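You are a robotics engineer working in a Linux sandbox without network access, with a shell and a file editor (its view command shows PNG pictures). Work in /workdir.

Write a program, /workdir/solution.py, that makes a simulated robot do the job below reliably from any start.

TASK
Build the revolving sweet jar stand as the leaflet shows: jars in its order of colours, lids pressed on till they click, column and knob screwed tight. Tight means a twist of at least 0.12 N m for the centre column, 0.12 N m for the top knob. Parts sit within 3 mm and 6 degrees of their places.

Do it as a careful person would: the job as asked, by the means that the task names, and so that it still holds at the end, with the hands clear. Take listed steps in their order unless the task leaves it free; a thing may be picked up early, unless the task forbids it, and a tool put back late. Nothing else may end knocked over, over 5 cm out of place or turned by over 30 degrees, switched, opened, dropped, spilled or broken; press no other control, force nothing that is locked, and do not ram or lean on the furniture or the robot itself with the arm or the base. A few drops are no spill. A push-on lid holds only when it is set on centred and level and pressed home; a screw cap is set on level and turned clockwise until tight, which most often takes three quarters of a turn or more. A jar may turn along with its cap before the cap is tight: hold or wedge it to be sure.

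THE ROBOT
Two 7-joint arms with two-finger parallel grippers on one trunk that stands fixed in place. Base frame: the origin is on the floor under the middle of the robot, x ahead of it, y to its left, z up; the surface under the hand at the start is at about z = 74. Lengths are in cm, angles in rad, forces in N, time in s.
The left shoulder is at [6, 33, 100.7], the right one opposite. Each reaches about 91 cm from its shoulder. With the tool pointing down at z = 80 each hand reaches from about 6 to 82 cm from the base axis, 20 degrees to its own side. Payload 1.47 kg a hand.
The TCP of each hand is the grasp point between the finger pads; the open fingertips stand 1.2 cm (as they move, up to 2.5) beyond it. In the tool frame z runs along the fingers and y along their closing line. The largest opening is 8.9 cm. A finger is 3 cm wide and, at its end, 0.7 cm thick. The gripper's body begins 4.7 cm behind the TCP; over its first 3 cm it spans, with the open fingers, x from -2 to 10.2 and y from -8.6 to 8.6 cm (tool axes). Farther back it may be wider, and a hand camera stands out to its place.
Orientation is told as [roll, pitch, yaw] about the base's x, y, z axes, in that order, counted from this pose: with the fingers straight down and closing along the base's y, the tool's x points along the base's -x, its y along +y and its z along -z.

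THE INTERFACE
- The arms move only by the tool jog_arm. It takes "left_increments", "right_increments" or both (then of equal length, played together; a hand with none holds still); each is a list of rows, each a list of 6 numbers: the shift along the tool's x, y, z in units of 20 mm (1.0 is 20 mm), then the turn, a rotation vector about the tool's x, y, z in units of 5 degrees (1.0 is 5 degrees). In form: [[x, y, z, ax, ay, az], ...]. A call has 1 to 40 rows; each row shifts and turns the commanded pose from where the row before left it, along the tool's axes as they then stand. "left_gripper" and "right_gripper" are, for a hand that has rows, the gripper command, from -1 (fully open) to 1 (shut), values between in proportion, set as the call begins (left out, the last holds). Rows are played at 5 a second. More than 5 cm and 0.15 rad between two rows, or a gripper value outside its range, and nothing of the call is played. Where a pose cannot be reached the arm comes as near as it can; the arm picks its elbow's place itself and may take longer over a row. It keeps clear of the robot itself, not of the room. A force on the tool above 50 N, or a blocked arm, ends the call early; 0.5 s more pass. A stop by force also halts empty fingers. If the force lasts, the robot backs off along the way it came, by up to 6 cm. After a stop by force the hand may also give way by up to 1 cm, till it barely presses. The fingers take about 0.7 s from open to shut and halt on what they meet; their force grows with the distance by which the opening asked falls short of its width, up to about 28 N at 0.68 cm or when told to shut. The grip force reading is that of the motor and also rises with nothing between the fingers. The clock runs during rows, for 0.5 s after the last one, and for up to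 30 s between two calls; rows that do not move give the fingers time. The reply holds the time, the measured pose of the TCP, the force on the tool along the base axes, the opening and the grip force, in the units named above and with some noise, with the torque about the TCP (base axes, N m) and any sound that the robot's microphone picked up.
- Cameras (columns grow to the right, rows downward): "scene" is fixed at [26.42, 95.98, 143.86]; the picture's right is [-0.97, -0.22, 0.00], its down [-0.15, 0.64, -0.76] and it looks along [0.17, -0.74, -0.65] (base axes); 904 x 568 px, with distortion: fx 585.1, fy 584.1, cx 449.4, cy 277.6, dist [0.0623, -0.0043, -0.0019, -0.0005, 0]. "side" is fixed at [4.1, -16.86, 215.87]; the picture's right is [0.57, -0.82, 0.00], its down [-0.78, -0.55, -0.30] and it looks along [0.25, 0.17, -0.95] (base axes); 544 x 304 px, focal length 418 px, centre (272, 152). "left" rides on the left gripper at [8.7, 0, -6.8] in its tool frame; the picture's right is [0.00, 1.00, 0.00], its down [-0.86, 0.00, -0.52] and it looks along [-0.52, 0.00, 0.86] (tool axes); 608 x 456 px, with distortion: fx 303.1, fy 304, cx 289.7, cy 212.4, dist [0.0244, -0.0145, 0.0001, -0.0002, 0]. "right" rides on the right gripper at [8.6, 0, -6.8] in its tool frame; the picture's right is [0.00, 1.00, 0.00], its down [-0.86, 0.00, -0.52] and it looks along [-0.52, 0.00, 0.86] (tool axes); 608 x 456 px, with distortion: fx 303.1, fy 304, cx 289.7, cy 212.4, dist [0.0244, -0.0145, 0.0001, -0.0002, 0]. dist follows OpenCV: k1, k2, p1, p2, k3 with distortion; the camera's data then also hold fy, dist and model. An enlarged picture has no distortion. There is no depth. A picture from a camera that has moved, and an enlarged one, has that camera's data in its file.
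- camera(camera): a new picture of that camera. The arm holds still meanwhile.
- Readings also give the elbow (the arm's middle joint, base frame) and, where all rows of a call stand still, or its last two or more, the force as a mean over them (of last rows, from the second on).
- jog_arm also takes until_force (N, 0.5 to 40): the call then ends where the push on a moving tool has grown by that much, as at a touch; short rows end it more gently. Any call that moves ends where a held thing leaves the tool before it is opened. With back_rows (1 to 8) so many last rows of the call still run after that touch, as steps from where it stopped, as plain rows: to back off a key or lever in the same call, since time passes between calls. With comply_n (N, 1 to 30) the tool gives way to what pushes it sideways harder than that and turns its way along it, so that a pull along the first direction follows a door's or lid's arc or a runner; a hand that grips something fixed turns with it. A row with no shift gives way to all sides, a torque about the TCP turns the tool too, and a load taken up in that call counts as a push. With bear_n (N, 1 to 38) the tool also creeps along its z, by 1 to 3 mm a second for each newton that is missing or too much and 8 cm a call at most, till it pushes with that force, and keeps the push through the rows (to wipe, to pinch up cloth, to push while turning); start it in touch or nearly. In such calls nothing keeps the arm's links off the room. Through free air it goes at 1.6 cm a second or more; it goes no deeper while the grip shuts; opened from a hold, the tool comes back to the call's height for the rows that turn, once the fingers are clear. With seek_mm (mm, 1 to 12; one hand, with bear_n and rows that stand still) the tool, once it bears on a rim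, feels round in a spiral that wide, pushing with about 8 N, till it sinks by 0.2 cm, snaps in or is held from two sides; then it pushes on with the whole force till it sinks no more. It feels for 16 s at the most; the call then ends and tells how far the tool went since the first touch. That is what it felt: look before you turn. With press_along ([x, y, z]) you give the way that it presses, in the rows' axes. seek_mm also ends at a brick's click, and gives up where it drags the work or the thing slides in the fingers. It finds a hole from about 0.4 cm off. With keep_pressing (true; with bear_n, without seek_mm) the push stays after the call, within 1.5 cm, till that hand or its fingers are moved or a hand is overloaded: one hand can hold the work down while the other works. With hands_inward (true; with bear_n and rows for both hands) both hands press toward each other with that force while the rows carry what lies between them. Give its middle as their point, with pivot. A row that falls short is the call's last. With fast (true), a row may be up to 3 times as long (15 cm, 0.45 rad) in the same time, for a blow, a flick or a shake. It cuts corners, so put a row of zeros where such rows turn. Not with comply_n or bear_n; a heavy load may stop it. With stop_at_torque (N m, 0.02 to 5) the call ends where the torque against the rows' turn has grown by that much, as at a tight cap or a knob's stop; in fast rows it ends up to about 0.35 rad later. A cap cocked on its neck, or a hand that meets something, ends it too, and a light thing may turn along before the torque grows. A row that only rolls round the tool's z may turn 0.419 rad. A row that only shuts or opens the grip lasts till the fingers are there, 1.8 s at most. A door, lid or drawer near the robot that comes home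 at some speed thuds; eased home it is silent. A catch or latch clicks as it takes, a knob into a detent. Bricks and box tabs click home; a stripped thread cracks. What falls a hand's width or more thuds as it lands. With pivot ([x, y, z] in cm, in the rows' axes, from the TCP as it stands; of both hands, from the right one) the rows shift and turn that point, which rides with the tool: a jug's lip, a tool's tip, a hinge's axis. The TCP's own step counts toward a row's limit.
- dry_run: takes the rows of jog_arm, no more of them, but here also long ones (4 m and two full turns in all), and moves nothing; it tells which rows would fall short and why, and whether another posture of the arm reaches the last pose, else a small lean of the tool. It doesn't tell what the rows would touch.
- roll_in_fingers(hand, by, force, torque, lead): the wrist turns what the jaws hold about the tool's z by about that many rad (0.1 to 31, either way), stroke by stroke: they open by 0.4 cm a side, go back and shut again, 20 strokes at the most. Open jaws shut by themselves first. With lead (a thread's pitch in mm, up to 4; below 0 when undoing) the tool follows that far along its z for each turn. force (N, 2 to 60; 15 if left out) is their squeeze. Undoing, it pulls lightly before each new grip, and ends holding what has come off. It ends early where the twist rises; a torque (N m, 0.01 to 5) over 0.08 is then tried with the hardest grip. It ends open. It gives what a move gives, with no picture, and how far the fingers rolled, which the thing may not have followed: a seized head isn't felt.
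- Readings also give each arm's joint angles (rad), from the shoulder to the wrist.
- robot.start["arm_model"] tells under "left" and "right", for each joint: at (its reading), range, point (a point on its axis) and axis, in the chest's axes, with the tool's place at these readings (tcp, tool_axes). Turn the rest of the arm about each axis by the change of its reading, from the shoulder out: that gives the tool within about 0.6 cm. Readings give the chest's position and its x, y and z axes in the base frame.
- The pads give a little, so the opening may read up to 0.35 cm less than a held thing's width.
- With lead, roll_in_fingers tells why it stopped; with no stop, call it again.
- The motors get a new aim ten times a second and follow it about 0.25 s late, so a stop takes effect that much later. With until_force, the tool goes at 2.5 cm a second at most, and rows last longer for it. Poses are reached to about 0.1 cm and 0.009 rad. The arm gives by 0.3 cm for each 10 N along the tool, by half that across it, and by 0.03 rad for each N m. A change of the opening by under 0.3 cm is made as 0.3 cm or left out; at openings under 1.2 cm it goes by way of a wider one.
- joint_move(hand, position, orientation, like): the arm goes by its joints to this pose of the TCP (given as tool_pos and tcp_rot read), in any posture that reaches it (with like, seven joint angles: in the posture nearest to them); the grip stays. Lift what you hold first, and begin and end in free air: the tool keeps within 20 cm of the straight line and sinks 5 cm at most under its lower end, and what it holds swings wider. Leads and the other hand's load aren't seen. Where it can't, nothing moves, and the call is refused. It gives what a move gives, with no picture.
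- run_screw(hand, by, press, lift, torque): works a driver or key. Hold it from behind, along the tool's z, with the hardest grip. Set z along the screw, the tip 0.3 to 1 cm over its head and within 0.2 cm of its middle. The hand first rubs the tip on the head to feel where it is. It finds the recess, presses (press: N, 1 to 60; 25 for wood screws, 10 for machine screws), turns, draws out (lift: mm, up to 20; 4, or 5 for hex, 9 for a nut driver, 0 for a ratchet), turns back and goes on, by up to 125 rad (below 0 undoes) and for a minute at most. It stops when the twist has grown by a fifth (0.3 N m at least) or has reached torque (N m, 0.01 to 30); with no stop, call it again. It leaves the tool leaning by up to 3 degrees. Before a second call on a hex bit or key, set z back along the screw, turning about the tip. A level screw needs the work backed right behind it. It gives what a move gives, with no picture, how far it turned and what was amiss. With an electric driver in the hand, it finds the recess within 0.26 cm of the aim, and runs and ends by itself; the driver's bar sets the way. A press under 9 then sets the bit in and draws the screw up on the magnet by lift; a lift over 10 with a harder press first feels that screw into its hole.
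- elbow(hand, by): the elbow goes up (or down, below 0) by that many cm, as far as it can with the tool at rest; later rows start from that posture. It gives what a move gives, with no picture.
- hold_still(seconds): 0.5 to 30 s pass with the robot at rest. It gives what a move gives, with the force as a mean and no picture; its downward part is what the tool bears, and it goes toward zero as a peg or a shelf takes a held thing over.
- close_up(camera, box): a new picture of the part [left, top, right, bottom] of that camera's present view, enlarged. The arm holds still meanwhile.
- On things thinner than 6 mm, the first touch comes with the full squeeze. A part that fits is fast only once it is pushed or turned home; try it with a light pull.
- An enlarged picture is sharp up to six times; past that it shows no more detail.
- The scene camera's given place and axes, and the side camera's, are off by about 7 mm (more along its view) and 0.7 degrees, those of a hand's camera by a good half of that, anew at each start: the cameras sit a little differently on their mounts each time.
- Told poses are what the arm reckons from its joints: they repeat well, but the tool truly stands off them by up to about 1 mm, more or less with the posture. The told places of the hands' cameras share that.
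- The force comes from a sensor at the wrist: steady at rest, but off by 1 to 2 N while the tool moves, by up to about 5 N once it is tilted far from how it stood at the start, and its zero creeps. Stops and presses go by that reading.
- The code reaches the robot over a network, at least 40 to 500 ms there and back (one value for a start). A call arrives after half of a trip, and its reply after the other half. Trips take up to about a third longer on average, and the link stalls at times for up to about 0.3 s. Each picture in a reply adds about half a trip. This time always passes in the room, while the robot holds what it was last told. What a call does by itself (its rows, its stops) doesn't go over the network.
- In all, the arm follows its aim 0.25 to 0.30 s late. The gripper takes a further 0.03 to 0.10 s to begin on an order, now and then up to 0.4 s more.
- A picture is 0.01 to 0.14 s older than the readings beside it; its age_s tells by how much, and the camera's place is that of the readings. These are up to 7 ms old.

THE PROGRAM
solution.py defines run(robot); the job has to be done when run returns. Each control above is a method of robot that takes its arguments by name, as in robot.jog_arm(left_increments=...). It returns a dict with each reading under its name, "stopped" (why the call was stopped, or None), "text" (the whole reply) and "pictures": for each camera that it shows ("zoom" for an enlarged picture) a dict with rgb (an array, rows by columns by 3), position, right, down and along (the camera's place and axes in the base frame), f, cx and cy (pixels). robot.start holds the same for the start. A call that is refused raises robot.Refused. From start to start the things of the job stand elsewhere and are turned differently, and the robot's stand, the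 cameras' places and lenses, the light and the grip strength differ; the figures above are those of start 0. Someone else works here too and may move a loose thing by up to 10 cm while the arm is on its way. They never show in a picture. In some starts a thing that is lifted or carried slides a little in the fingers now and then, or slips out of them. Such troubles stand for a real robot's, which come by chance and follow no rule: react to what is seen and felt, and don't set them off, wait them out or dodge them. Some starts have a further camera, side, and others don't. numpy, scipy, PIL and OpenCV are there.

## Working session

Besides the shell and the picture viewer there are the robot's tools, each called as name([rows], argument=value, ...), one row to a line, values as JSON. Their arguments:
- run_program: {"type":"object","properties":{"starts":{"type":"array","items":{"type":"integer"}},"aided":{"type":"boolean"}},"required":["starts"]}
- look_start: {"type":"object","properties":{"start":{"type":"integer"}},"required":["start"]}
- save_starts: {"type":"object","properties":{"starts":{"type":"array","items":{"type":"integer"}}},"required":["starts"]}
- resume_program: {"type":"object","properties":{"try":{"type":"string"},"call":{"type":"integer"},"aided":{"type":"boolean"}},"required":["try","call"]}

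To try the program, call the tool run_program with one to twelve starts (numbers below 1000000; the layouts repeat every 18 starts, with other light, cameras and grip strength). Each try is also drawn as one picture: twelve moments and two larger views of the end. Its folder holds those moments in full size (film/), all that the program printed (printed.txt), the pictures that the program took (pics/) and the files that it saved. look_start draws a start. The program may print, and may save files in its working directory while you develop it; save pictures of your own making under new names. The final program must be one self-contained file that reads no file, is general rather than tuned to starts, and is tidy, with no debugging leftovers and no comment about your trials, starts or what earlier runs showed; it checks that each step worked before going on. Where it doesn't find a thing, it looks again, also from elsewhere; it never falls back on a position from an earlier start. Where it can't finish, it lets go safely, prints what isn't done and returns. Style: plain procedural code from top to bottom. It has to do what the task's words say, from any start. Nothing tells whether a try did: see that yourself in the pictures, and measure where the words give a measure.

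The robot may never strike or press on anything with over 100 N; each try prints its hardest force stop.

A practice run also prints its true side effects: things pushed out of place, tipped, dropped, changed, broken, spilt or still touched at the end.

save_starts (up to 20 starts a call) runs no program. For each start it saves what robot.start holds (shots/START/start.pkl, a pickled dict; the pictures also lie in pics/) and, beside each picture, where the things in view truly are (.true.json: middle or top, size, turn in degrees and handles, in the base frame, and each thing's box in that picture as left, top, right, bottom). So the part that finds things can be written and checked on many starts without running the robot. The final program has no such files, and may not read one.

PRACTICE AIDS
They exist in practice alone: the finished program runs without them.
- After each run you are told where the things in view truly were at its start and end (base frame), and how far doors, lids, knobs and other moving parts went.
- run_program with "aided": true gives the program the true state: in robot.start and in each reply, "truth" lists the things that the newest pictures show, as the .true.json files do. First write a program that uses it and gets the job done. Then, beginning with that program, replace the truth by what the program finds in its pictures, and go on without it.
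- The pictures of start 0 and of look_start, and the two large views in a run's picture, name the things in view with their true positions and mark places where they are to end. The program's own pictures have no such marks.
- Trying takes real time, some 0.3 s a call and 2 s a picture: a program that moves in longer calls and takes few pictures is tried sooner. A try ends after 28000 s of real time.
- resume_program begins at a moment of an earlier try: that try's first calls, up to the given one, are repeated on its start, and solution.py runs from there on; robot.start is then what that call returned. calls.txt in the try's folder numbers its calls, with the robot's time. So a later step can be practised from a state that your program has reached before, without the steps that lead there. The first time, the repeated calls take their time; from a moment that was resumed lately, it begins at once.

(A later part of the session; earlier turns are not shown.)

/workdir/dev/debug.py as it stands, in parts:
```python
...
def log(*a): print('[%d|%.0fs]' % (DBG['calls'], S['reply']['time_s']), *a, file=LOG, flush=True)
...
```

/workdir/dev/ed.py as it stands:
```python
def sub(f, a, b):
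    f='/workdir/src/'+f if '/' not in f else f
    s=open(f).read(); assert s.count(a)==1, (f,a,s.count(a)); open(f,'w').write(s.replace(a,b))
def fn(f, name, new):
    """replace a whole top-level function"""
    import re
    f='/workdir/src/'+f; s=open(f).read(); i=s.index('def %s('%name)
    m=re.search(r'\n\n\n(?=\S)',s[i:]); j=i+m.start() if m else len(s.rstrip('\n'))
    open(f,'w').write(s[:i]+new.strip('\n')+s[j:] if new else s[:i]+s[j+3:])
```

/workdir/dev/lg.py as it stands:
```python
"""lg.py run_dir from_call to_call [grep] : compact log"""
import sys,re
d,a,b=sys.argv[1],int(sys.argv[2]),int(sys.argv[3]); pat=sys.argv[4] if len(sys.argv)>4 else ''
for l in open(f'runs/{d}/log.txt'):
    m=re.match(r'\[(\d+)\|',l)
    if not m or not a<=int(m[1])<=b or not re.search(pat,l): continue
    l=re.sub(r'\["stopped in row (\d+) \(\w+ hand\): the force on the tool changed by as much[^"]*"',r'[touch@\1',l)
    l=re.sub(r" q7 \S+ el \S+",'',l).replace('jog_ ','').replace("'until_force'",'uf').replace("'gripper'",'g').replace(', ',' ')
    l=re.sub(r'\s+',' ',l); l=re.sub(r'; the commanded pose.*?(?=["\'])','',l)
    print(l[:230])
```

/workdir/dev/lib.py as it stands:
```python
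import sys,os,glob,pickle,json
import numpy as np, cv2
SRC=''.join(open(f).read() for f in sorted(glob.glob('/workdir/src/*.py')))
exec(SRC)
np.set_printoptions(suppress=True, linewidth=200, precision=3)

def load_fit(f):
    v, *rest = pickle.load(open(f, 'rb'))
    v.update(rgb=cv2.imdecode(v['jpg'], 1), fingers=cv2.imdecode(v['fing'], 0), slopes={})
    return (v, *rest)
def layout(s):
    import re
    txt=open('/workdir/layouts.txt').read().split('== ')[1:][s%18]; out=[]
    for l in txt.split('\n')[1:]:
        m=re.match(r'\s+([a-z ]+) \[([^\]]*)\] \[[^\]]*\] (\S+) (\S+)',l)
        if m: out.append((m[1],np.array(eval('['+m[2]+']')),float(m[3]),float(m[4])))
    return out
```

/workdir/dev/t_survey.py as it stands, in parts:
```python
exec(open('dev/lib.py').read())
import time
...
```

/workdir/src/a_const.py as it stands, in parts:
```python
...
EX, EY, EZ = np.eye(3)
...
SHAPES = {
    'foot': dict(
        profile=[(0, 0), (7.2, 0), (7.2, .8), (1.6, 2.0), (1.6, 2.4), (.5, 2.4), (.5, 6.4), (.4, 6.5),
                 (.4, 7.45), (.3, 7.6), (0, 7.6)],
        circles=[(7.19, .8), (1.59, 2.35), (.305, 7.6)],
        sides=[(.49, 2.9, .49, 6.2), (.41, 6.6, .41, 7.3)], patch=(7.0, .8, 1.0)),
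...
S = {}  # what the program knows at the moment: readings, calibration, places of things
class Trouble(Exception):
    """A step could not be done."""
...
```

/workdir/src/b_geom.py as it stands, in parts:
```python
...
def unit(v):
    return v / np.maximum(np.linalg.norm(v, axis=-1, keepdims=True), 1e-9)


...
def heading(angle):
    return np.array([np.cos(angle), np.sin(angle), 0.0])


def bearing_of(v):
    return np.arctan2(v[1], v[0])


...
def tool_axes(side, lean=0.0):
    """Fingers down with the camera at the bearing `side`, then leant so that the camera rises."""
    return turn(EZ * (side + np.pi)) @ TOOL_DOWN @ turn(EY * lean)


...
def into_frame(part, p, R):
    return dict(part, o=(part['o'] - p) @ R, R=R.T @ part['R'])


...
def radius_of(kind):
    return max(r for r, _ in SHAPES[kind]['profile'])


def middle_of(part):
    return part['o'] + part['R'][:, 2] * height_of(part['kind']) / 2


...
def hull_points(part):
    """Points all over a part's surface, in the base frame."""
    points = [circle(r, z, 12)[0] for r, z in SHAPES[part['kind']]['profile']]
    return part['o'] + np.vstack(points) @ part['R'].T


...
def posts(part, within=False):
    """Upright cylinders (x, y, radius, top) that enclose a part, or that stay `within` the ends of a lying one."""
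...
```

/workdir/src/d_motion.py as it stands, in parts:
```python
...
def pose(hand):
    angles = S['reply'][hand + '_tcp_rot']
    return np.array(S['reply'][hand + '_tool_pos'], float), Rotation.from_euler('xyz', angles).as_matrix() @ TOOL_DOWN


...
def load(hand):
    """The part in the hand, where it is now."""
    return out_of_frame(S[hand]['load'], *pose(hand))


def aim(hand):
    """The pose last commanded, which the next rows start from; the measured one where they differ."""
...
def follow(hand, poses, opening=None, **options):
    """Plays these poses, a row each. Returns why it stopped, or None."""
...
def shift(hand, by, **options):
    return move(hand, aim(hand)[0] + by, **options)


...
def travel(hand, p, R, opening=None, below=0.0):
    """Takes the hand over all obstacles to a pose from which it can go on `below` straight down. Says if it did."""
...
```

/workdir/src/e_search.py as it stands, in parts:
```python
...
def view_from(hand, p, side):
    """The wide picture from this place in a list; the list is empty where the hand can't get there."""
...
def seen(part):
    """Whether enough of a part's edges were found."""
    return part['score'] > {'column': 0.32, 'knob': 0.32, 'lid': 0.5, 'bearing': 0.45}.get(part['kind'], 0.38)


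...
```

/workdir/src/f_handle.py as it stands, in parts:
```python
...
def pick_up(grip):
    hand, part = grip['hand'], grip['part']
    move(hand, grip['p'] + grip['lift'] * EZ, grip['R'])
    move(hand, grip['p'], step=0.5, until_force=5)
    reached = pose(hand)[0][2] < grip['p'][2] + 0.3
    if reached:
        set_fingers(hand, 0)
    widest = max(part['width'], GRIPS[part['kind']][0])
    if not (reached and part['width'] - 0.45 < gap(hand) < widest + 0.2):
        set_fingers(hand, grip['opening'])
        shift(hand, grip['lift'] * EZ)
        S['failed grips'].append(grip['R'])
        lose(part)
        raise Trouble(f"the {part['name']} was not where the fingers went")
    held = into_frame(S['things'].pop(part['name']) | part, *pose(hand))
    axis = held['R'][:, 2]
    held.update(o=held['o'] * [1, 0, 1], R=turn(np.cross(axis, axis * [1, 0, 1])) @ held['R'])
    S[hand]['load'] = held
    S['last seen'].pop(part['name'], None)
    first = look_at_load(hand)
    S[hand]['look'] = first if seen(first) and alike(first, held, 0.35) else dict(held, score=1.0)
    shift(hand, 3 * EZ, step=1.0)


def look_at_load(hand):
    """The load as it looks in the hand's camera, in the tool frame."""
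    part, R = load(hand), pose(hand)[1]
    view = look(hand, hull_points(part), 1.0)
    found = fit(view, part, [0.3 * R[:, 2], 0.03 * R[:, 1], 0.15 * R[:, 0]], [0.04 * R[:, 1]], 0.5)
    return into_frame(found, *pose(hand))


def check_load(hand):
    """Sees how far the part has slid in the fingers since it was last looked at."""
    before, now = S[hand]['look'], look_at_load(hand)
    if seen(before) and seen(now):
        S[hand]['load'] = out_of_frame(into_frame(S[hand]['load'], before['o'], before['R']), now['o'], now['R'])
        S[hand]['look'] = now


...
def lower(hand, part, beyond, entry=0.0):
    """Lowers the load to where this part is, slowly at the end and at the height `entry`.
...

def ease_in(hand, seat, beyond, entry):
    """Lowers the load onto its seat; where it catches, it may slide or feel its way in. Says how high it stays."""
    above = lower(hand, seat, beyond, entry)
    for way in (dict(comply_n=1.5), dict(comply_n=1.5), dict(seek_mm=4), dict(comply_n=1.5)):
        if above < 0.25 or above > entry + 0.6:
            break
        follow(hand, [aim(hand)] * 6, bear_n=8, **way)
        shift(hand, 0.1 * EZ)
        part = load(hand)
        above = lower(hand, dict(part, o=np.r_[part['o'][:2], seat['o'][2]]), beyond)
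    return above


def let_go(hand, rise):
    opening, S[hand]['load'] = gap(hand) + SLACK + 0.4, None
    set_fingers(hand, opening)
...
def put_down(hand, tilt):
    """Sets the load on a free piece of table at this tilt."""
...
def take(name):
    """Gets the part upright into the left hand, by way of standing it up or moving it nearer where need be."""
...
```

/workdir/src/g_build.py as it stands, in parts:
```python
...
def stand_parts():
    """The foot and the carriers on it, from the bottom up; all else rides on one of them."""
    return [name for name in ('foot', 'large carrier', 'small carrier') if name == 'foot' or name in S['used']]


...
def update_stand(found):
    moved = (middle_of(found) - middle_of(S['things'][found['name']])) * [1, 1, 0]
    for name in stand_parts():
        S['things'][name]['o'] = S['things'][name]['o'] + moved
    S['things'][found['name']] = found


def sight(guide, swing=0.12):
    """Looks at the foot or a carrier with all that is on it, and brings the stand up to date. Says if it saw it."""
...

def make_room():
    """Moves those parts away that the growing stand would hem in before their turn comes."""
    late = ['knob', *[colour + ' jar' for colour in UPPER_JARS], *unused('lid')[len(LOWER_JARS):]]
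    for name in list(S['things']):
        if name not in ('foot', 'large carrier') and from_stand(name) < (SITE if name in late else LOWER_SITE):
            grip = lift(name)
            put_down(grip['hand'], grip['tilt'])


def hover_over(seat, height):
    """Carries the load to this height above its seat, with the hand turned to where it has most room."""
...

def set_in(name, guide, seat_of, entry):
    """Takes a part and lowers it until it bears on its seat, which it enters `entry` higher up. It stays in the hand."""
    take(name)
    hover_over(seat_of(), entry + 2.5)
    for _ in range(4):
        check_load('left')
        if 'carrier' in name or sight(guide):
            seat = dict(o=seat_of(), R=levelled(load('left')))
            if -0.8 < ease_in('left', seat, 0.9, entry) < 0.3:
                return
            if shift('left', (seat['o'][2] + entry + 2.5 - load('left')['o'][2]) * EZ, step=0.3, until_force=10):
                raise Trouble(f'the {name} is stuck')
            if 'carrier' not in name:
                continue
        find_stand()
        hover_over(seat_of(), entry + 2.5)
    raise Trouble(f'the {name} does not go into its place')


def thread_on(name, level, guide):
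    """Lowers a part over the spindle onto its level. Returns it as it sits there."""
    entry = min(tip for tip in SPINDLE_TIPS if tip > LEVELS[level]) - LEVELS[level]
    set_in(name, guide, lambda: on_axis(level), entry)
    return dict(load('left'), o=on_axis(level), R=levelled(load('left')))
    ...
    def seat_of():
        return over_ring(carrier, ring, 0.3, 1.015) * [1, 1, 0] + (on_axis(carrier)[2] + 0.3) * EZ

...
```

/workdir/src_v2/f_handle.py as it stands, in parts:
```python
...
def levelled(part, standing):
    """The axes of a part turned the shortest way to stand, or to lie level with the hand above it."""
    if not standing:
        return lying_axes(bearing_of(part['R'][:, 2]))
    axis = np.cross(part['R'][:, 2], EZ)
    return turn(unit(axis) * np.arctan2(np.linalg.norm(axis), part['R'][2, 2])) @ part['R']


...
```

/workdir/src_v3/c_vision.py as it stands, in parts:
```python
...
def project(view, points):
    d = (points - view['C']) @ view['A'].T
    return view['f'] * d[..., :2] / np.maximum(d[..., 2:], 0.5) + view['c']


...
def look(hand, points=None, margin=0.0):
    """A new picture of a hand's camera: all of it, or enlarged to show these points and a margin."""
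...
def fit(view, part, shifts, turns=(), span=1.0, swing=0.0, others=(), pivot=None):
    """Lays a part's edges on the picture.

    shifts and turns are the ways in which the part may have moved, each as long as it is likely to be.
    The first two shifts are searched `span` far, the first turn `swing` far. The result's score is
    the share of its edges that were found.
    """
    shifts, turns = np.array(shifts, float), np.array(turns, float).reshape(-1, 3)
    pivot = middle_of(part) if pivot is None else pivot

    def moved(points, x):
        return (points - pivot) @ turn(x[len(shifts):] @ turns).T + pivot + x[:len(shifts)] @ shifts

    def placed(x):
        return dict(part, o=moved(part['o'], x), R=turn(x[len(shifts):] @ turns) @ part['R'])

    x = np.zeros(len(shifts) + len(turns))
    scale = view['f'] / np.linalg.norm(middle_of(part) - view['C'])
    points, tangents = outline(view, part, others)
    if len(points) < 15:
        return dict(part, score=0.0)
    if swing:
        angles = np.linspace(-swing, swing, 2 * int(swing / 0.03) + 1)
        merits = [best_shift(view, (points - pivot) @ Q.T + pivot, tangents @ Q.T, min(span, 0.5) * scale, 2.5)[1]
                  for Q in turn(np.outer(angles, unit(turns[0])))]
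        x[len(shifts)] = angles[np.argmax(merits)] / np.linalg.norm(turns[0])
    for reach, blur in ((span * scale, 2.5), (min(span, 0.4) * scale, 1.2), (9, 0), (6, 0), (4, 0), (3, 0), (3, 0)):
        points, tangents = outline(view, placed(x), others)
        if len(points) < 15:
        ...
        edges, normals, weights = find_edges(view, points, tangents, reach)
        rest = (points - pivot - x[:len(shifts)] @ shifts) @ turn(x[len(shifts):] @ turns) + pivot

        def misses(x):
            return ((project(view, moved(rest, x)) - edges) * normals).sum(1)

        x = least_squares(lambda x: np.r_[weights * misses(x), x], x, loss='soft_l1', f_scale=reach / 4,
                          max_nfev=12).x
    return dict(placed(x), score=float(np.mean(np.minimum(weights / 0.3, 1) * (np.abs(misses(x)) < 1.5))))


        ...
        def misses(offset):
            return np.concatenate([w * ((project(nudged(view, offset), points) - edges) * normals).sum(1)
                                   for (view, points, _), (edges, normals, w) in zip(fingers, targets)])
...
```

View /tmp/a.png

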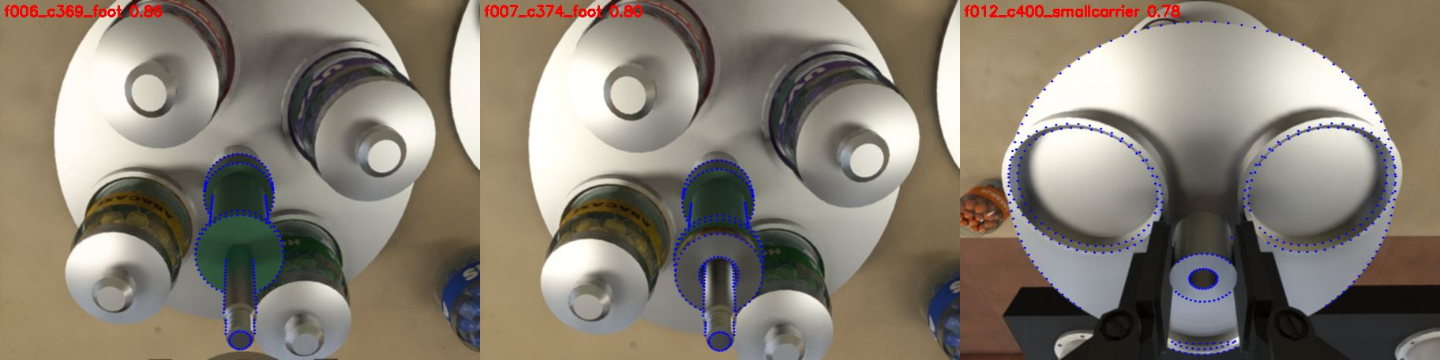

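```bash
cd /workdir && python3 - <<'E'
import pickle,glob,numpy as np
last=None
for f in sorted(glob.glob('runs/026_start11/f[0-9]*.pkl')):
    v=pickle.load(open(f,'rb'))[0]
    t=[(t['name'][:9],t['centre'],t.get('tilt'),t.get('yaw')) for t in v['truth'] if ('bearing' in t['name'] and abs(t['centre'][2]-76.9)>.2) or 'small' in t['name']]
    if t!=last and v['call']>365: print(v['call'],t)
    last=t
E
python3 dev/lg.py 026_start11 419 470 'jog|^\S+ [lr] ' | grep -v " fit " | cut -c1-150 | head -24; python3 dev/lg.py 025_start10 0 999 | grep -A12 "STEP add_carrier ('small" | grep "touch" | cut -c1-150
```

```text
368 [('thrust be', [53.1, 11.3, 96.3], 180, -158.0), ('small jar', [58.3, -8.5, 75.5], 0, -90.0)]
374 [('thrust be', [53.0, 11.4, 88.5], 180, -157.0), ('small jar', [58.3, -8.5, 75.5], 0, -90.0)]
381 [('thrust be', [53.0, 11.4, 88.5], 180, -157.0), ('small jar', [58.2, -8.5, 75.5], 0, -90.0)]
392 [('thrust be', [53.0, 11.4, 88.5], 180, -157.0), ('small jar', [58.3, -8.4, 75.5], 0, -90.0)]
400 [('thrust be', [53.0, 11.4, 88.5], 180, -157.0), ('small jar', [53.0, 11.4, 97.2], 0, -90.0)]
424 [('thrust be', [37.4, 50.2, 105.0], 179, -100.0), ('small jar', [37.4, 50.1, 107.0], 1, -32.0)]
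429 [('thrust be', [61.6, 19.7, 94.6], 179, -110.0), ('small jar', [61.6, 19.6, 96.6], 2, -42.0)]
437 [('thrust be', [104.8, 38.8, 74.5], 0, -104.0), ('small jar', [37.6, 50.2, 106.9], 2, -33.0)]
442 [('thrust be', [104.8, 38.8, 74.5], 0, -104.0), ('small jar', [61.6, 20.0, 97.3], 1, -42.0)]
450 [('thrust be', [104.8, 38.8, 74.5], 0, -104.0), ('small jar', [37.6, 50.2, 107.1], 1, -33.0)]
455 [('thrust be', [104.8, 38.8, 74.5], 0, -104.0), ('small jar', [61.1, 19.9, 97.1], 0, -43.0)]
463 [('thrust be', [104.8, 38.8, 74.5], 0, -104.0), ('small jar', [37.5, 50.1, 107.2], 2, -33.0)]
470 [('thrust be', [104.8, 38.8, 74.5], 0, -104.0), ('small jar', [61.9, 41.9, 77.9], 0, -42.0)]
477 [('thrust be', [104.8, 38.8, 74.5], 0, -104.0), ('small jar', [62.0, 41.9, 75.5], 0, -42.0)]
481 [('thrust be', [104.8, 38.8, 74.5], 0, -104.0), ('small jar', [62.1, 41.9, 75.5], 0, -41.0)]
485 [('thrust be', [104.8, 38.8, 74.5], 0, -104.0), ('small jar', [61.4, 20.0, 97.2], 0, -37.0)]
493 [('thrust be', [104.8, 38.8, 74.5], 0, -104.0), ('small jar', [37.6, 50.2, 107.8], 0, -10.0)]
498 [('thrust be', [104.8, 38.8, 74.5], 0, -104.0), ('small jar', [60.9, 20.2, 96.9], 0, -20.0)]
506 [('thrust be', [104.8, 38.8, 74.5], 0, -104.0), ('small jar', [37.6, 50.2, 107.5], 1, -10.0)]
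511 [('thrust be', [104.8, 38.8, 74.5], 0, -104.0), ('small jar', [60.9, 20.2, 97.0], 0, -20.0)]
519 [('thrust be', [104.8, 38.8, 74.5], 0, -104.0), ('small jar', [37.5, 50.1, 107.2], 1, -10.0)]
524 [('thrust be', [104.8, 38.8, 74.5], 0, -104.0), ('small jar', [61.5, 19.9, 97.2], 1, -20.0)]
532 [('thrust be', [104.8, 38.8, 74.5], 0, -104.0), ('small jar', [37.5, 50.1, 106.8], 0, -10.0)]
539 [('thrust be', [104.8, 38.8, 74.5], 0, -104.0), ('small jar', [62.0, 42.2, 77.8], 0, -20.0)]
546 [('thrust be', [104.8, 38.8, 74.5], 0, -104.0), ('small jar', [62.0, 42.1, 75.5], 0, -20.0)]
550 [('thrust be', [104.8, 38.8, 74.5], 0, -104.0), ('small jar', [61.9, 42.2, 75.5], 0, -20.0)]
554 [('thrust be', [104.8, 38.8, 74.5], 0, -104.0), ('small jar', [60.8, 20.2, 97.2], 0, -20.0)]
562 [('thrust be', [104.8, 38.8, 74.5], 0, -104.0), ('small jar', [37.6, 50.2, 107.6], 0, 7.0)]
567 [('thrust be', [104.8, 38.8, 74.5], 0, -104.0), ('small jar', [60.9, 20.1, 97.2], 0, -6.0)]
575 [('thrust be', [104.8, 38.8, 74.5], 0, -104.0), ('small jar', [37.5, 50.1, 107.4], 0, 4.0)]
580 [('thrust be', [104.8, 38.8, 74.5], 0, -104.0), ('small jar', [60.8, 20.2, 97.2], 1, -6.0)]
588 [('thrust be', [104.8, 38.8, 74.5], 0, -104.0), ('small jar', [37.5, 50.2, 107.4], 0, 4.0)]
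593 [('thrust be', [104.8, 38.8, 74.5], 0, -104.0), ('small jar', [61.0, 20.0, 97.5], 1, -6.0)]
601 [('thrust be', [104.8, 38.8, 74.5], 0, -104.0), ('small jar', [37.6, 50.2, 107.3], 0, 4.0)]
608 [('thrust be', [104.8, 38.8, 74.5], 0, -104.0), ('small jar', [61.8, 42.0, 78.5], 0, -11.0)]
615 [('thrust be', [104.8, 38.8, 74.5], 0, -104.0), ('small jar', [62.0, 42.0, 75.5], 0, -12.0)]
623 [('thrust be', [104.8, 38.8, 74.5], 0, -104.0), ('small jar', [61.0, 20.1, 97.2], 0, -12.0)]
631 [('thrust be', [104.8, 38.8, 74.5], 0, -104.0), ('small jar', [37.3, 50.0, 107.6], 0, 16.0)]
636 [('thrust be', [104.8, 38.8, 74.5], 0, -104.0), ('small jar', [61.1, 20.1, 97.2], 0, 6.0)]
644 [('thrust be', [104.8, 38.8, 74.5], 0, -104.0), ('small jar', [37.6, 50.1, 107.7], 1, 16.0)]
649 [('thrust be', [104.8, 38.8, 74.5], 0, -104.0), ('small jar', [61.6, 20.0, 97.3], 0, 6.0)]
657 [('thrust be', [104.8, 38.8, 74.5], 0, -104.0), ('small jar', [37.4, 49.9, 107.5], 0, 21.0)]
662 [('thrust be', [104.8, 38.8, 74.5], 0, -104.0), ('small jar', [61.5, 19.8, 97.0], 0, 11.0)]
670 [('thrust be', [104.8, 38.8, 74.5], 0, -104.0), ('small jar', [37.4, 50.1, 107.3], 0, 21.0)]
677 [('thrust be', [104.8, 38.8, 74.5], 0, -104.0), ('small jar', [61.8, 42.2, 78.6], 0, 11.0)]
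684 [('thrust be', [104.8, 38.8, 74.5], 0, -104.0), ('small jar', [62.1, 42.0, 75.5], 0, 11.0)]
688 [('thrust be', [104.8, 38.8, 74.5], 0, -104.0), ('small jar', [62.1, 42.1, 75.5], 0, 10.0)]
692 [('thrust be', [104.8, 38.8, 74.5], 0, -104.0), ('small jar', [61.9, 19.7, 96.9], 0, 8.0)]
700 [('thrust be', [104.8, 38.8, 74.5], 0, -104.0), ('small jar', [37.5, 50.2, 107.4], 0, 35.0)]
705 [('thrust be', [104.8, 38.8, 74.5], 0, -104.0), ('small jar', [61.7, 19.5, 97.2], 0, 25.0)]
713 [('thrust be', [104.8, 38.8, 74.5], 0, -104.0), ('small jar', [37.7, 50.3, 107.4], 0, 35.0)]
718 [('thrust be', [104.8, 38.8, 74.5], 0, -104.0), ('small jar', [61.4, 19.8, 97.2], 1, 25.0)]
726 [('thrust be', [104.8, 38.8, 74.5], 0, -104.0), ('small jar', [37.4, 50.0, 107.3], 0, 35.0)]
731 [('thrust be', [104.8, 38.8, 74.5], 0, -104.0), ('small jar', [61.7, 19.6, 97.2], 2, 25.0)]
739 [('thrust be', [104.8, 38.8, 74.5], 0, -104.0), ('small jar', [37.5, 50.1, 107.5], 0, 35.0)]
[419|866s] l 21 {uf: 10} [52.99 11.33 99.47] [-0.003 0.007 3.131] F [0.3 0.2 -2.9] gap 2.61 
[421|872s] l 25 [37.57 50.23 109.94] [0.002 -0.002 -2.136] F [0.2 0.1 -2.6] gap 2.61 
[423|880s] r 34 {g: -1.0} [49.91 8.04 112.14] [-0.002 -0.004 -2.393] F [0.7 0.4 -0.6] gap 8.88 
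[426|898s] r 34 [37.67 -50.19 110.07] [-0.002 0.002 2.144] F [1.0 0.4 -0.5] gap 8.88 
[428|903s] l 24 [61.74 19.66 99.5] [0.002 0.002 -2.311] F [0.3 0.2 -2.8] gap 2.61 
[430|905s] l 1 [61.76 19.69 99.5] [-0.002 -0.015 -2.311] F [0.3 0.0 -2.5] gap 2.61 
[431|910s] l 25 {uf: 4} [61.84 19.69 92.36] [-0.002 -0.015 -2.311] F [0.3 0.1 -2.7] gap 2.61 
[432|916s] l 26 {uf: 10} [61.88 19.81 100.2] [-0.002 -0.014 -2.311] F [0.3 0.3 -2.9] gap 2.61 
[434|922s] l 23 [37.72 50.29 109.85] [0.0 0.0 -2.148] F [0.5 0.1 -2.3] gap 2.61 ['heard: thud thud'] 
[436|930s] r 34 {g: -1.0} [49.73 8.17 112.21] [0.0 -0.002 -2.386] F [0.6 0.6 -0.6] gap 8.88 
[439|941s] r 34 [37.48 -50.31 109.89] [0.002 0.002 2.14] F [0.6 0.5 -0.8] gap 8.88 
[441|947s] l 22 [61.71 20.06 100.19] [0.004 -0.017 -2.318] F [0.4 0.1 -2.3] gap 2.61 
[443|948s] l 1 [61.62 20.02 100.23] [0.005 -0.018 -2.316] F [0.5 0.3 -2.2] gap 2.61 
[444|954s] l 27 {uf: 4} [61.59 19.99 92.43] [0.004 -0.018 -2.318] F [0.2 0.3 -2.1] gap 2.61 
[445|960s] l 26 {uf: 10} [61.68 20.05 99.92] [-0.003 -0.016 -2.316] F [0.2 0.4 -2.4] gap 2.61 
[447|965s] l 22 [37.66 50.32 109.96] [0.004 -0.002 -2.143] F [0.2 0.3 -2.3] gap 2.61 
[449|973s] r 34 {g: -1.0} [49.42 8.44 112.56] [-0.002 0.004 -2.381] F [0.8 0.4 -0.7] gap 8.88 
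[452|985s] r 34 [37.71 -50.3 109.98] [0.002 0.002 2.143] F [0.8 0.6 -0.8] gap 8.88 
[454|990s] l 22 [61.23 19.94 99.99] [0.0 -0.017 -2.318] F [0.2 0.4 -2.1] gap 2.61 
[456|992s] l 1 [61.33 20.01 100.06] [0.0 -0.017 -2.318] F [0.2 0.4 -2.1] gap 2.61 
[457|998s] l 26 {uf: 4} [61.27 19.92 92.36] [0.0 -0.017 -2.318] F [0.3 0.4 -2.1] gap 2.61 
[458|1004s] l 26 {uf: 10} [61.3 20.02 100.15] [0.0 -0.017 -2.318] F [0.1 0.5 -2.4] gap 2.61 
[460|1009s] l 22 [37.55 50.2 110.08] [-0.004 0.003 -2.143] F [0.3 0.2 -2.3] gap 2.61 
[462|1017s] r 33 {g: -1.0} [49.42 8.62 112.29] [0.0 0.002 -2.374] F [0.9 0.3 -0.5] gap 8.88 
```

```bash
cd /workdir && python3 dev/lg.py 026_start11 424 424 fit | awk '{print $3,$5,$6,$7,$(NF-0)}' | head -0; python3 dev/lg.py 026_start11 424 424 fit | grep "score 0.[5-9]" | cut -c1-130; grep -l "tilt 180" runs/*/log.txt; python3 - <<'E'
import cv2,glob,numpy as np
fs=sorted(glob.glob('/workdir/runs/026_start11/f*_c424_*.jpg'))
cv2.imwrite('/tmp/a.png',cv2.resize(np.hstack([cv2.imread(glob.glob('/workdir/runs/026_start11/f031*.jpg')[0]),cv2.imread(fs[-1])]),None,fx=.9,fy=.9))
E
```

```text
[424|880s] fit f025_c424_largecarrier o [53.23 11.49 77.44] d [2.11 2.15 0. ] axis [-0.01 0.01 1. ] yaw 27.9 score 0.56 ERR [0.22 
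[424|880s] fit f026_c424_largecarrier o [53.27 11.56 77.44] d [ 2.15 -1.77 0. ] axis [-0.01 0.01 1. ] yaw 27.9 score 0.57 ERR [0.2
[424|880s] fit f031_c424_largecarrier o [53.27 11.56 77.44] d [-1.84 2.23 0. ] axis [-0.01 0.01 1. ] yaw 27.9 score 0.58 ERR [0.26
[424|880s] fit f032_c424_largecarrier o [53.27 11.57 77.44] d [-1.85 -1.77 0. ] axis [-0.01 0.01 1. ] yaw 27.9 score 0.57 ERR [0.2
[424|880s] fit f033_c424_largecarrier o [55.74 19.91 77.44] d [0.63 2.58 0. ] axis [-0.01 0.01 1. ] yaw 27.9 score 0.53 ERR? 
[424|880s] fit f034_c424_largecarrier o [55.74 19.91 77.44] d [ 0.63 -1.42 0. ] axis [-0.01 0.01 1. ] yaw 27.9 score 0.53 ERR? 
[424|880s] fit f044_c424_largecarrier o [63.79 17.47 77.44] d [0.67 0.14 0. ] axis [-0.01 0.01 1. ] yaw 27.9 score 0.65 ERR? 
[424|880s] fit f045_c424_largecarrier o [61.76 19.71 77.44] d [-2.03 2.24 0. ] axis [-0.01 0. 1. ] yaw 56.5 score 0.67 ERR? 
runs/019_start5/log.txt
runs/026_start11/log.txt
```

View /tmp/a.png

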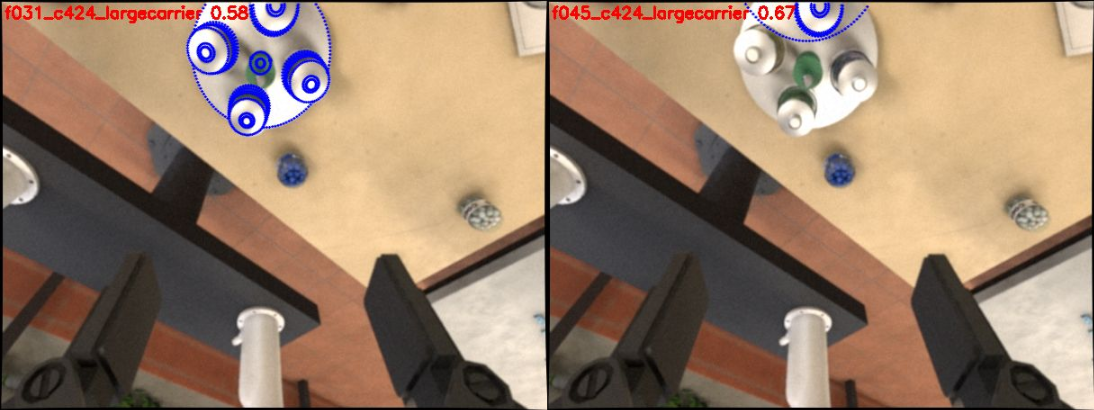

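```bash
cd /workdir && python3 dev/lg.py 026_start11 428 430 LOAD | cut -c1-120; python3 - <<'E'
exec(open('dev/ed.py').read())
sub('c_vision.py','''    The first two shifts are searched `span` far, the first turn `swing` far. The result's score is
    the share of its edges that were found.
''','''    The first two shifts are searched `span` far, the first turn `swing` far. The result tells how many
    of its edge points were found (hits), and their share of those in view (score).
''')
s=open('src/c_vision.py').read()
s=s.replace("return dict(part, score=0.0)","return dict(part, score=0.0, hits=0.0)")
s=s.replace('''    return dict(placed(x), score=float(np.mean(np.minimum(weights / 0.3, 1) * (np.abs(misses(x)) < 1.5))))''',
'''    hits = float(np.sum(np.minimum(weights / 0.3, 1) * (np.abs(misses(x)) < 1.5)))
    return dict(placed(x), score=hits / len(points), hits=hits)''')
open('src/c_vision.py','w').write(s)
fn('g_build.py','find_stand','''
def stand_top():
    return max(posts(S['things'][name])[:, 3].max() for name in stand_parts())


def find_stand():
    """Seeks the stand from above, all round the place where it was."""
    part, steps = S['things'][stand_parts()[-1]], np.arange(-12, 13, 4.0)
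    for side in bearing_of(part['o'] - S['left']['shoulder']) + np.array([1.5, -1.5, 0.7, -0.7]):
        for view in view_from('left', (part['o'] + 5 * heading(side)) * [1, 1, 0] + (stand_top() + 17) * EZ, side):
            others = [load('left')] if S['left']['load'] else []
            guesses = [fit(view, dict(part, o=part['o'] + [x, y, 0]), [EX, EY], (), 2.5, others=others)
                       for x in steps for y in steps if np.hypot(x, y) < 13]
            found = max(guesses, key=lambda guess: guess['hits'] * guess['score'])
            if part['name'] != 'foot':
                swing = np.pi / SHAPES[part['kind']]['rings'][0]
                found = fit(view, found, [EX, EY], [0.15 * EZ], 1.0, swing, others)
            if seen(found):
                update_stand(found)
                return
    raise Trouble('the stand was not found')


def find_spindle():
    """Seeks the stand with the empty hand, then looks at its spindle from close by."""
    find_stand()
    foot = S['things']['foot']
    for side in bearing_of(foot['o'] - S['left']['shoulder']) + np.array([0, 1.5, -1.5]):
        if travel('left', foot['o'] * [1, 1, 0] + (stand_top() + 7) * EZ, tool_axes(side)) and sight('foot'):
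            return
''')
fn('g_build.py','set_in','''
def set_in(name, guide, seat_of, entry):
    """Takes a part and lowers it until it bears on its seat, which it enters `entry` higher up. It stays in the hand."""
    hides_stand = 'carrier' in name
    take(name)
    hover_over(seat_of(), entry + 2.5)
    for _ in range(4):
        check_load('left')
        if not hides_stand and not sight(guide):
            find_stand()
            hover_over(seat_of(), entry + 2.5)
            continue
        seat = dict(o=seat_of(), R=levelled(load('left')))
        if -0.8 < ease_in('left', seat, 0.9, entry) < 0.3:
            return
        if shift('left', (seat['o'][2] + entry + 2.5 - load('left')['o'][2]) * EZ, step=0.3, until_force=10):
            raise Trouble(f'the {name} is stuck')
        if hides_stand:
            put_down('left', 0.0)
            find_spindle()
            break
    raise Trouble(f'the {name} does not go into its place')
''')
fn('f_handle.py','ease_in','''
def ease_in(hand, seat, beyond, entry):
    """Lowers the load onto its seat; where it catches, it may slide or feel its way in. Says how high it stays."""
    above = lower(hand, seat, beyond, entry)
    for way in (dict(comply_n=1.5), dict(comply_n=1.5), dict(seek_mm=4), dict(comply_n=1.5), None):
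        if 0.25 < above < 1.5:  # it may be home, and only have slid down in the fingers
            check_load(hand)
            above = load(hand)['o'][2] - seat['o'][2]
        if above < 0.25 or above > entry + 1.2 or not way:
            return above
        follow(hand, [aim(hand)] * 6, bear_n=8, **way)
        shift(hand, 0.1 * EZ)
        part = load(hand)
        above = lower(hand, dict(part, o=np.r_[part['o'][:2], seat['o'][2]]), beyond)
''')
sub('f_handle.py',"[0.04 * R[:, 1]], 0.5)","[0.04 * R[:, 1]], span)")
sub('f_handle.py','def look_at_load(hand):','def look_at_load(hand, span):')
sub('f_handle.py',"first = look_at_load(hand)","first = look_at_load(hand, 0.5)")
sub('f_handle.py',"S[hand]['look'], look_at_load(hand)","S[hand]['look'], look_at_load(hand, 0.9)")
exec(open('dev/lib.py').read())
ims=[]
for f in ('f001_c347_bearing','f003_c360_bearing','f002_c351_bearing','f004_c364_bearing'):
    v,*r=load_fit(f'runs/026_start11/{f}.pkl'); u=project(v,middle_of(r[-1])).astype(int)
    ims.append(cv2.copyMakeBorder(v['rgb'],170,170,170,170,0)[u[1]:u[1]+340,u[0]:u[0]+340,::-1])
cv2.imwrite('/tmp/a.png',np.hstack(ims))
E
cat > dev/t_span.py <<'E'
"""load fits of real runs: does a wider search change them?"""
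exec(open('dev/lib.py').read())
import collections
worst=collections.defaultdict(list)
for f in sorted(glob.glob('runs/025_start*/f[0-9]*.pkl')):
    v,part,shifts,turns,span,swing,others,pivot,r=pickle.load(open(f,'rb'))
    if len(shifts)!=3 or span!=0.5 or len(turns)!=1: continue
    v=load_fit(f)[0]
    n=fit(v,part,shifts,turns,0.9)
    d=np.linalg.norm(middle_of(n)-middle_of(r)); worst[part['kind']].append((d,r['score']))
    if d>.15: print(f,'%.2f'%d,'%.2f %.2f'%(r['score'],n['score']))
for k,w in worst.items(): w=np.array(w); print(k,len(w),'max d %.2f'%w[:,0].max(),'score min %.2f p5 %.2f med %.2f'%(w[:,1].min(),*np.percentile(w[:,1],[5,50])))
E
timeout 550 python3 dev/t_span.py
```

```text
[429|903s] LOAD small carrier slid(tool) [-0. -0.04 0.6 ] rot [-0. 0.02 0. ] before ERR [0.12 0.05 0.66] tilt 2 yaw -42.
runs/025_start16/f138_c338_smallcarrier.pkl 0.25 0.33 0.40
bearing 58 max d 0.06 score min 0.60 p5 0.62 med 0.76
knob 52 max d 0.10 score min 0.57 p5 0.59 med 0.70
large carrier 24 max d 0.02 score min 0.53 p5 0.53 med 0.79
column 48 max d 0.10 score min 0.47 p5 0.55 med 0.82
jar 179 max d 0.14 score min 0.48 p5 0.55 med 0.63
lid 180 max d 0.02 score min 0.65 p5 0.72 med 0.81
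small carrier 23 max d 0.25 score min 0.24 p5 0.29 med 0.81
```

View /tmp/a.png

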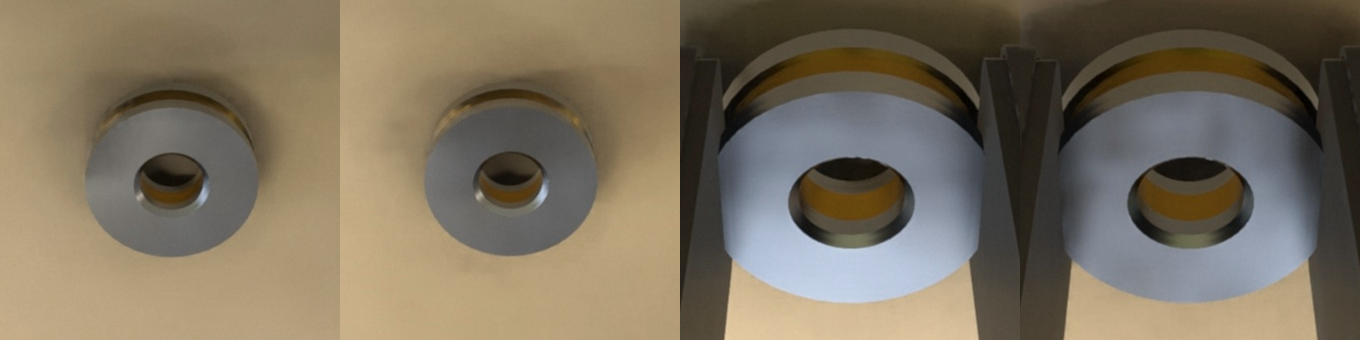

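```bash
cd /workdir && python3 dev/lg.py 025_start16 300 348 'fit|GRIP|LOAD|STEP|LOSE|SPOT' | grep -i "small" | cut -c1-190; python3 - <<'E'
import cv2,glob,numpy as np
fs=sorted(glob.glob('/workdir/runs/025_start16/f*smallcarrier.jpg'))[:4]
cv2.imwrite('/tmp/a.png',np.hstack([cv2.resize(cv2.imread(f),(440,330)) for f in fs]))
E
```

```text
[301|553s] fit f102_c301_smallcarrier o [46.08 1.99 74.01] d [-0.22 -0.13 0. ] axis [0. 0. 1.] yaw 41.9 score 0.92 ERR [-0.22 -0.11 0.01] tilt 0 yaw -108.0 
[301|553s] GRIP small carrier left [3.93 0. 0. ] True 0.0 cost 0.73 
[305|560s] fit f103_c305_smallcarrier o [46.06 2.01 74. ] d [-0.03 0.03 -0.01] axis [-0. 0.01 1. ] yaw 41.9 score 0.79 ERR [-0.14 -0.08 -0. ] tilt 0 yaw -108.0 
[309|566s] fit f104_c309_smallcarrier o [42.63 19.04 95.18] d [ 0.04 0. -0.44] axis [-0. 0.02 1. ] yaw 91.5 score 0.24 ERR [-0.07 0.06 -0.12] tilt 17 yaw -62.0 
[309|566s] LOAD small carrier slid(tool) [0. 0. 0.] rot [0. 0. 0.] before ERR [-0.11 0.04 0.32] tilt 17 yaw -62.0 after ERR [-0.11 0.04 0.32] tilt 17 yaw -62.0 
[338|636s] fit f138_c338_smallcarrier o [42.99 19.07 94.91] d [ 0.3 -0.07 -0.84] axis [-0. -0. 1.] yaw -135.6 score 0.33 ERR [ 0.28 -0.14 -0.49] tilt 6 yaw 70.0 
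[338|636s] LOAD small carrier slid(tool) [0. 0. 0.] rot [0. 0. 0.] before ERR [-0. -0.06 0.35] tilt 6 yaw 70.0 after ERR [-0. -0.06 0.35] tilt 6 yaw 70.0 
```

View /tmp/a.png

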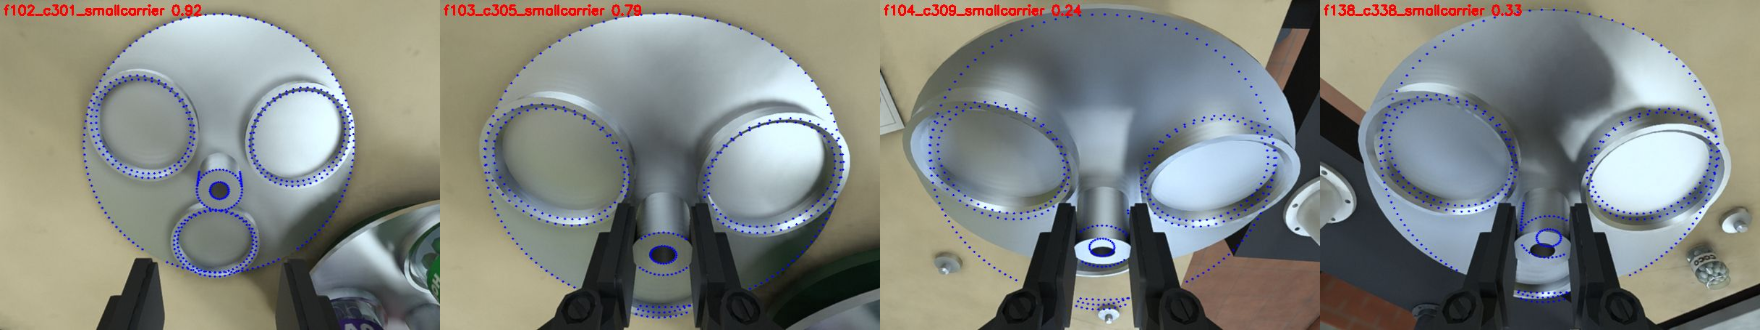

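```bash
cd /workdir && python3 - <<'E'
exec(open('dev/ed.py').read())
sub('f_handle.py','''    shift(hand, 3 * EZ, step=1.0)
''','''    if 'large carrier' in S['used']:
        out = (middle_of(part) - S['things']['foot']['o']) * [1, 1, 0]
        under_rim = radius_of('large carrier') + radius_of(part['kind']) + 0.7 - np.linalg.norm(out)
        if under_rim > 0:
            shift(hand, 0.3 * EZ + under_rim * unit(out), step=0.4)
    shift(hand, 3 * EZ, step=1.0)
''')
fn('f_handle.py','look_at_load','''
def look_at_load(hand, span):
    """The load as it looks in the hand's camera, in the tool frame."""
    part, R = load(hand), pose(hand)[1]
    view = look(hand, hull_points(part), 1.0)
    for swing in (0.0, 0.36):
        found = fit(view, part, [0.3 * R[:, 2], 0.03 * R[:, 1], 0.15 * R[:, 0]], [0.04 * R[:, 1]], span, swing)
        if seen(found):
            break
    return into_frame(found, *pose(hand))
''')
exec(open('dev/lib.py').read())
for f in ('f104_c309','f138_c338'):
    v,part,shifts,turns,span,swing,others,pivot,r=load_fit(f'runs/025_start16/{f}_smallcarrier.pkl')
    n=fit(v,part,shifts,turns,0.9,0.36); print(n['score'],n['R'][:,2],middle_of(n),[(t['centre'],t['tilt']) for t in v['truth'] if 'small' in t['name']])
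E
cat > dev/audit.py <<'E'
"""audit.py run_prefix : what was not nominal"""
import sys,re,glob,numpy as np
for d in sorted(glob.glob('/workdir/runs/%s*'%sys.argv[1]),key=lambda d:int(d.split('start')[1])):
    out=[];step='';low={};pushes=[]
    for l in open(d+'/log.txt'):
        m=re.match(r'\[(\d+)\|\d+s\] (.*)',l)
        if not m: continue
        c,t=m[1],m[2]
        if t.startswith('STEP'): step=re.sub(r"[()',]|carrier|add_",'',t[5:t.index('real')]).strip()
        elif t.startswith('TROUBLE'): out.append(f'{c} T:{t[17:60]}')
        elif t.startswith('LOSE'): out.append(f"{c} lose {t[5:t.index('[')]}")
        elif t.startswith('DRY'): out.append(f'{c} dry')
        elif 'comply_n' in t or 'seek_mm' in t: out.append(f"{c} {'seek' if 'seek_mm' in t else 'comply'}({step})")
        elif t.startswith('LOAD'):
            s=np.array(re.search(r'slid\(tool\) \[([^\]]*)',t)[1].split(),float); r=np.array(re.search(r'rot \[([^\]]*)',t)[1].split(),float)
            if abs(s).max()>.2 or abs(r).max()>.06: out.append(f"{c} slid {t[5:t.index('slid')]}{s}{abs(r).max()}")
        elif t.startswith('GRIP') and step=='make_room': out.append(f"{c} room {t[5:t.index('[')]}")
        elif t.startswith('roll'):
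            out.append('R%s'%re.search(r'fingers rolled: ([-\d.]+)',t)[1]+('t' if 'torque' in t.split('el ')[-1] else ''))
        elif t.startswith('fit'):
            k=t.split()[1].split('_')[2]; sc=float(re.search(r'score (\S+)',t)[1])
            if sc<.45 and (k,c) not in low: low[k,c]=1; out.append(f'{c} low {k} {sc}')
        m=re.search(r' F \[([^\]]*)\]',t)
        if m and 'bear_n' not in t:
            F=np.linalg.norm(np.array(m[1].split(','),float))
            if F>8: out.append(f'{c} F{F:.0f}')
    print(d.split('/')[-1],' | '.join(out))
E
python3 dev/audit.py 025 | cut -c1-620
```

```text
0.46612170468521547 [-0.025  0.292  0.956] [42.597 18.955 96.871] [([42.7, 19.0, 96.8], 17)]
0.4652298597537407 [-0.069 -0.075  0.995] [42.734 19.159 96.958] [([42.7, 19.2, 96.9], 6)]
025_start10 44 comply(bearing lower bearing) | 53 room knob left  | R18.675 | R0.017t | 262 comply(lid large  2) | 288 comply(lid large  3) | 330 comply(small) | 345 dry | 346 dry | R17.104 | R15.882 | R4.503t
025_start11 R18.85 | R0.017t | 126 lose red jar  | 126 T:the red jar slipped out of the fingers') | 140 slid red jar [ 0.15 -0.05  0.97]0.03 | 192 lose purple jar  | 192 T:the purple jar slipped out of the fingers') | 228 comply(jar purple jar large  3) | 353 lose bearing 2  | 353 T:the bearing 2 slipped out of the fingers') | 362 low bearing 0.19 | 365 low bearing 0.3 | 368 low bearing 0.29 | 371 low bearing 0.29 | 374 low bearing 0.25 | 378 lose bearing 2  | 378 T:the bearing 2 was not where the fingers wen | 390 low bearing 0.3 | 390 lose bearing 2  | 396 lose bearing 2  | 396 T:no hand can get at the bearing 
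025_start13 37 lose bearing 1  | 37 T:the bearing 1 slipped out of the fingers') | 71 comply(large) | R18.675 | R0.017t | 211 comply(jar purple jar large  3) | 336 comply(bearing upper bearing) | 356 comply(small) | 360 comply(small) | R18.675 | R15.708 | R3.176t | 470 lose white jar  | 470 T:the white jar slipped out of the fingers') | 505 comply(lid small  0) | 571 comply(lid small  2)
025_start15 60 comply(large) | R18.466t | 185 comply(jar purple jar large  3) | R18.675 | R15.533 | R3.176t | 492 comply(lid small  2)
025_start16 42 low foot 0.13 | 45 low foot 0.23 | 57 room lid 7 left  | R17.959t | 202 comply(lid large  0) | 309 low smallcarrier 0.24 | 312 comply(small) | 316 comply(small) | 320 seek(small) | 324 comply(small) | 333 low largecarrier 0.11 | 338 low smallcarrier 0.33 | 341 comply(small) | 345 comply(small) | 349 seek(small) | 353 comply(small) | R17.104 | R15.882 | R4.485t | 502 comply(lid small  1)
025_start17 79 comply(large) | R18.675 | R0.017t | 182 slid purple jar [0.34 0.05 0.59]0.02 | 186 comply(jar purple jar large  3) | 285 low bearing 0.06 | 285 lose bearing 2  | 299 low bearing 0.34 | 302 low bearing 0.27 | 305 low bearing 0.24 | 308 low bearing 0.25 | 311 low bearing 0.44 | 311 T:the bearing 2 could not be made out') | 314 low bearing 0.25 | 317 low bearing 0.35 | 317 lose bearing 2  | 324 low bearing 0.3 | 327 low bearing 0.26 | 330 low bearing 0.16 | 333 low bearing 0.28 | 333 T:the bearing 2 could not be made out') | 336 low bearing 0.19 | 339 low bearing 0.26 | 342 low bearing 0.18 | 345 low 
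025_start18 49 room knob left  | 58 slid knob [-0.14 -0.05  0.21]0.04 | R18.134t | 201 comply(lid large  1) | R17.104 | R15.708 | R4.939t | 441 comply(lid small  2)
025_start19 R18.57t | 185 comply(jar purple jar large  3) | 331 comply(bearing upper bearing) | R19.722 | R15.708 | R1.902t | 512 comply(lid small  0)
025_start20 R18.326t | 338 low knob 0.35 | R17.628 | R15.708 | R4.067t
025_start21 45 comply(bearing lower bearing) | R18.675 | R0.017t | 167 comply(jar purple jar large  3) | R18.675 | R15.708 | R3.194t | 494 comply(lid small  2)
025_start22 42 low foot 0.12 | 45 low foot 0.16 | R18.326t | 228 comply(lid large  1) | 299 comply(bearing upper bearing) | 316 low smallcarrier 0.29 | 319 comply(small) | 323 comply(small) | 332 dry | 333 dry | R18.745 | R15.882 | R2.217t | 499 comply(lid small  2)
025_start23 73 slid column [-0.23  0.02  0.31]0.03 | R18.5 | R0.192t | 99 low jar 0.11 | 99 lose red jar  | 227 comply(lid large  1) | 317 comply(bearing upper bearing) | 342 low knob 0.4 | 345 low knob 0.32 | R18.5 | R15.708 | R3.613t | 408 slid blue jar [0.01 0.01 1.14]0.07 | 412 comply(jar blue jar small  1) | 450 comply(lid small  0)
```

```bash
cd /workdir && python3 dev/lg.py 025_start20 336 345 'fit|recog|GRIP' | cut -c1-150;  python3 dev/lg.py 025_start23 340 352 'fit|recog|GRIP' | cut -c1-150; python3 - <<'E'
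import cv2,glob,numpy as np
fs=glob.glob('/workdir/runs/025_start20/f*_c338_knob.jpg')+glob.glob('/workdir/runs/025_start23/f*_c34[25]_knob.jpg')
cv2.imwrite('/tmp/a.png',np.hstack([cv2.resize(cv2.imread(f),(440,330)) for f in fs]))
E
```

```text
[338|645s] fit f078_c338_knob o [52.67 -0.67 75.42] d [0.18 0.22 0. ] axis [0.86 0.51 0. ] yaw 30.7 score 0.35 ERR [0.28 0.23 0.12] tilt 90 yaw 120.0 
[338|645s] recognise [52.7 -0.66 75.42] [0.85 0.53 0. ] score 0.47 
[338|645s] GRIP knob left [ 0. -0.52 0. ] False 0.0 cost 0.73 
[342|651s] fit f079_c342_knob o [52.47 -0.79 75.31] d [-0.24 -0.12 -0.11] axis [0.85 0.53 0.01] yaw 32.1 score 0.57 ERR [0.15 0.03 0.02] tilt 90 yaw 1
[342|689s] fit f076_c342_knob o [71.73 46.8 74.02] d [ 1.47 -0. 0. ] axis [0. 0. 1.] yaw 0.0 score 0.40 ERR [0.43 0. 0.47] tilt 90 yaw -5.0 
[342|689s] recognise [71.94 48.55 75.4 ] [-0.31 -0.95 0. ] score 0.34 
[345|692s] fit f077_c345_knob o [72.11 46.5 74.02] d [ 0.38 -0.31 0. ] axis [0. 0. 1.] yaw 0.0 score 0.32 ERR [ 0.81 -0.3 0.47] tilt 90 yaw -5.0 
[345|692s] recognise [71.55 48.58 75.4 ] [-0.1 -0.99 0. ] score 0.45 
[348|699s] fit f078_c348_knob o [71.43 48.33 75.4 ] d [-0.12 -0.24 0. ] axis [-0.08 -1. 0. ] yaw -94.8 score 0.67 ERR [-0.01 -0.21 0.1 ] tilt 90 yaw -
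[348|699s] recognise [71.44 48.34 75.4 ] [-0.09 -1. 0. ] score 0.67 
[348|699s] GRIP knob left [ 0. -0.52 0. ] False 0.0 cost 1.15 
[352|705s] fit f079_c352_knob o [71.52 48.51 75.23] d [ 0.05 0.18 -0.17] axis [-0.08 -1. 0.03] yaw -94.9 score 0.67 ERR [-0.03 -0.04 -0.02] tilt 90 ya
```

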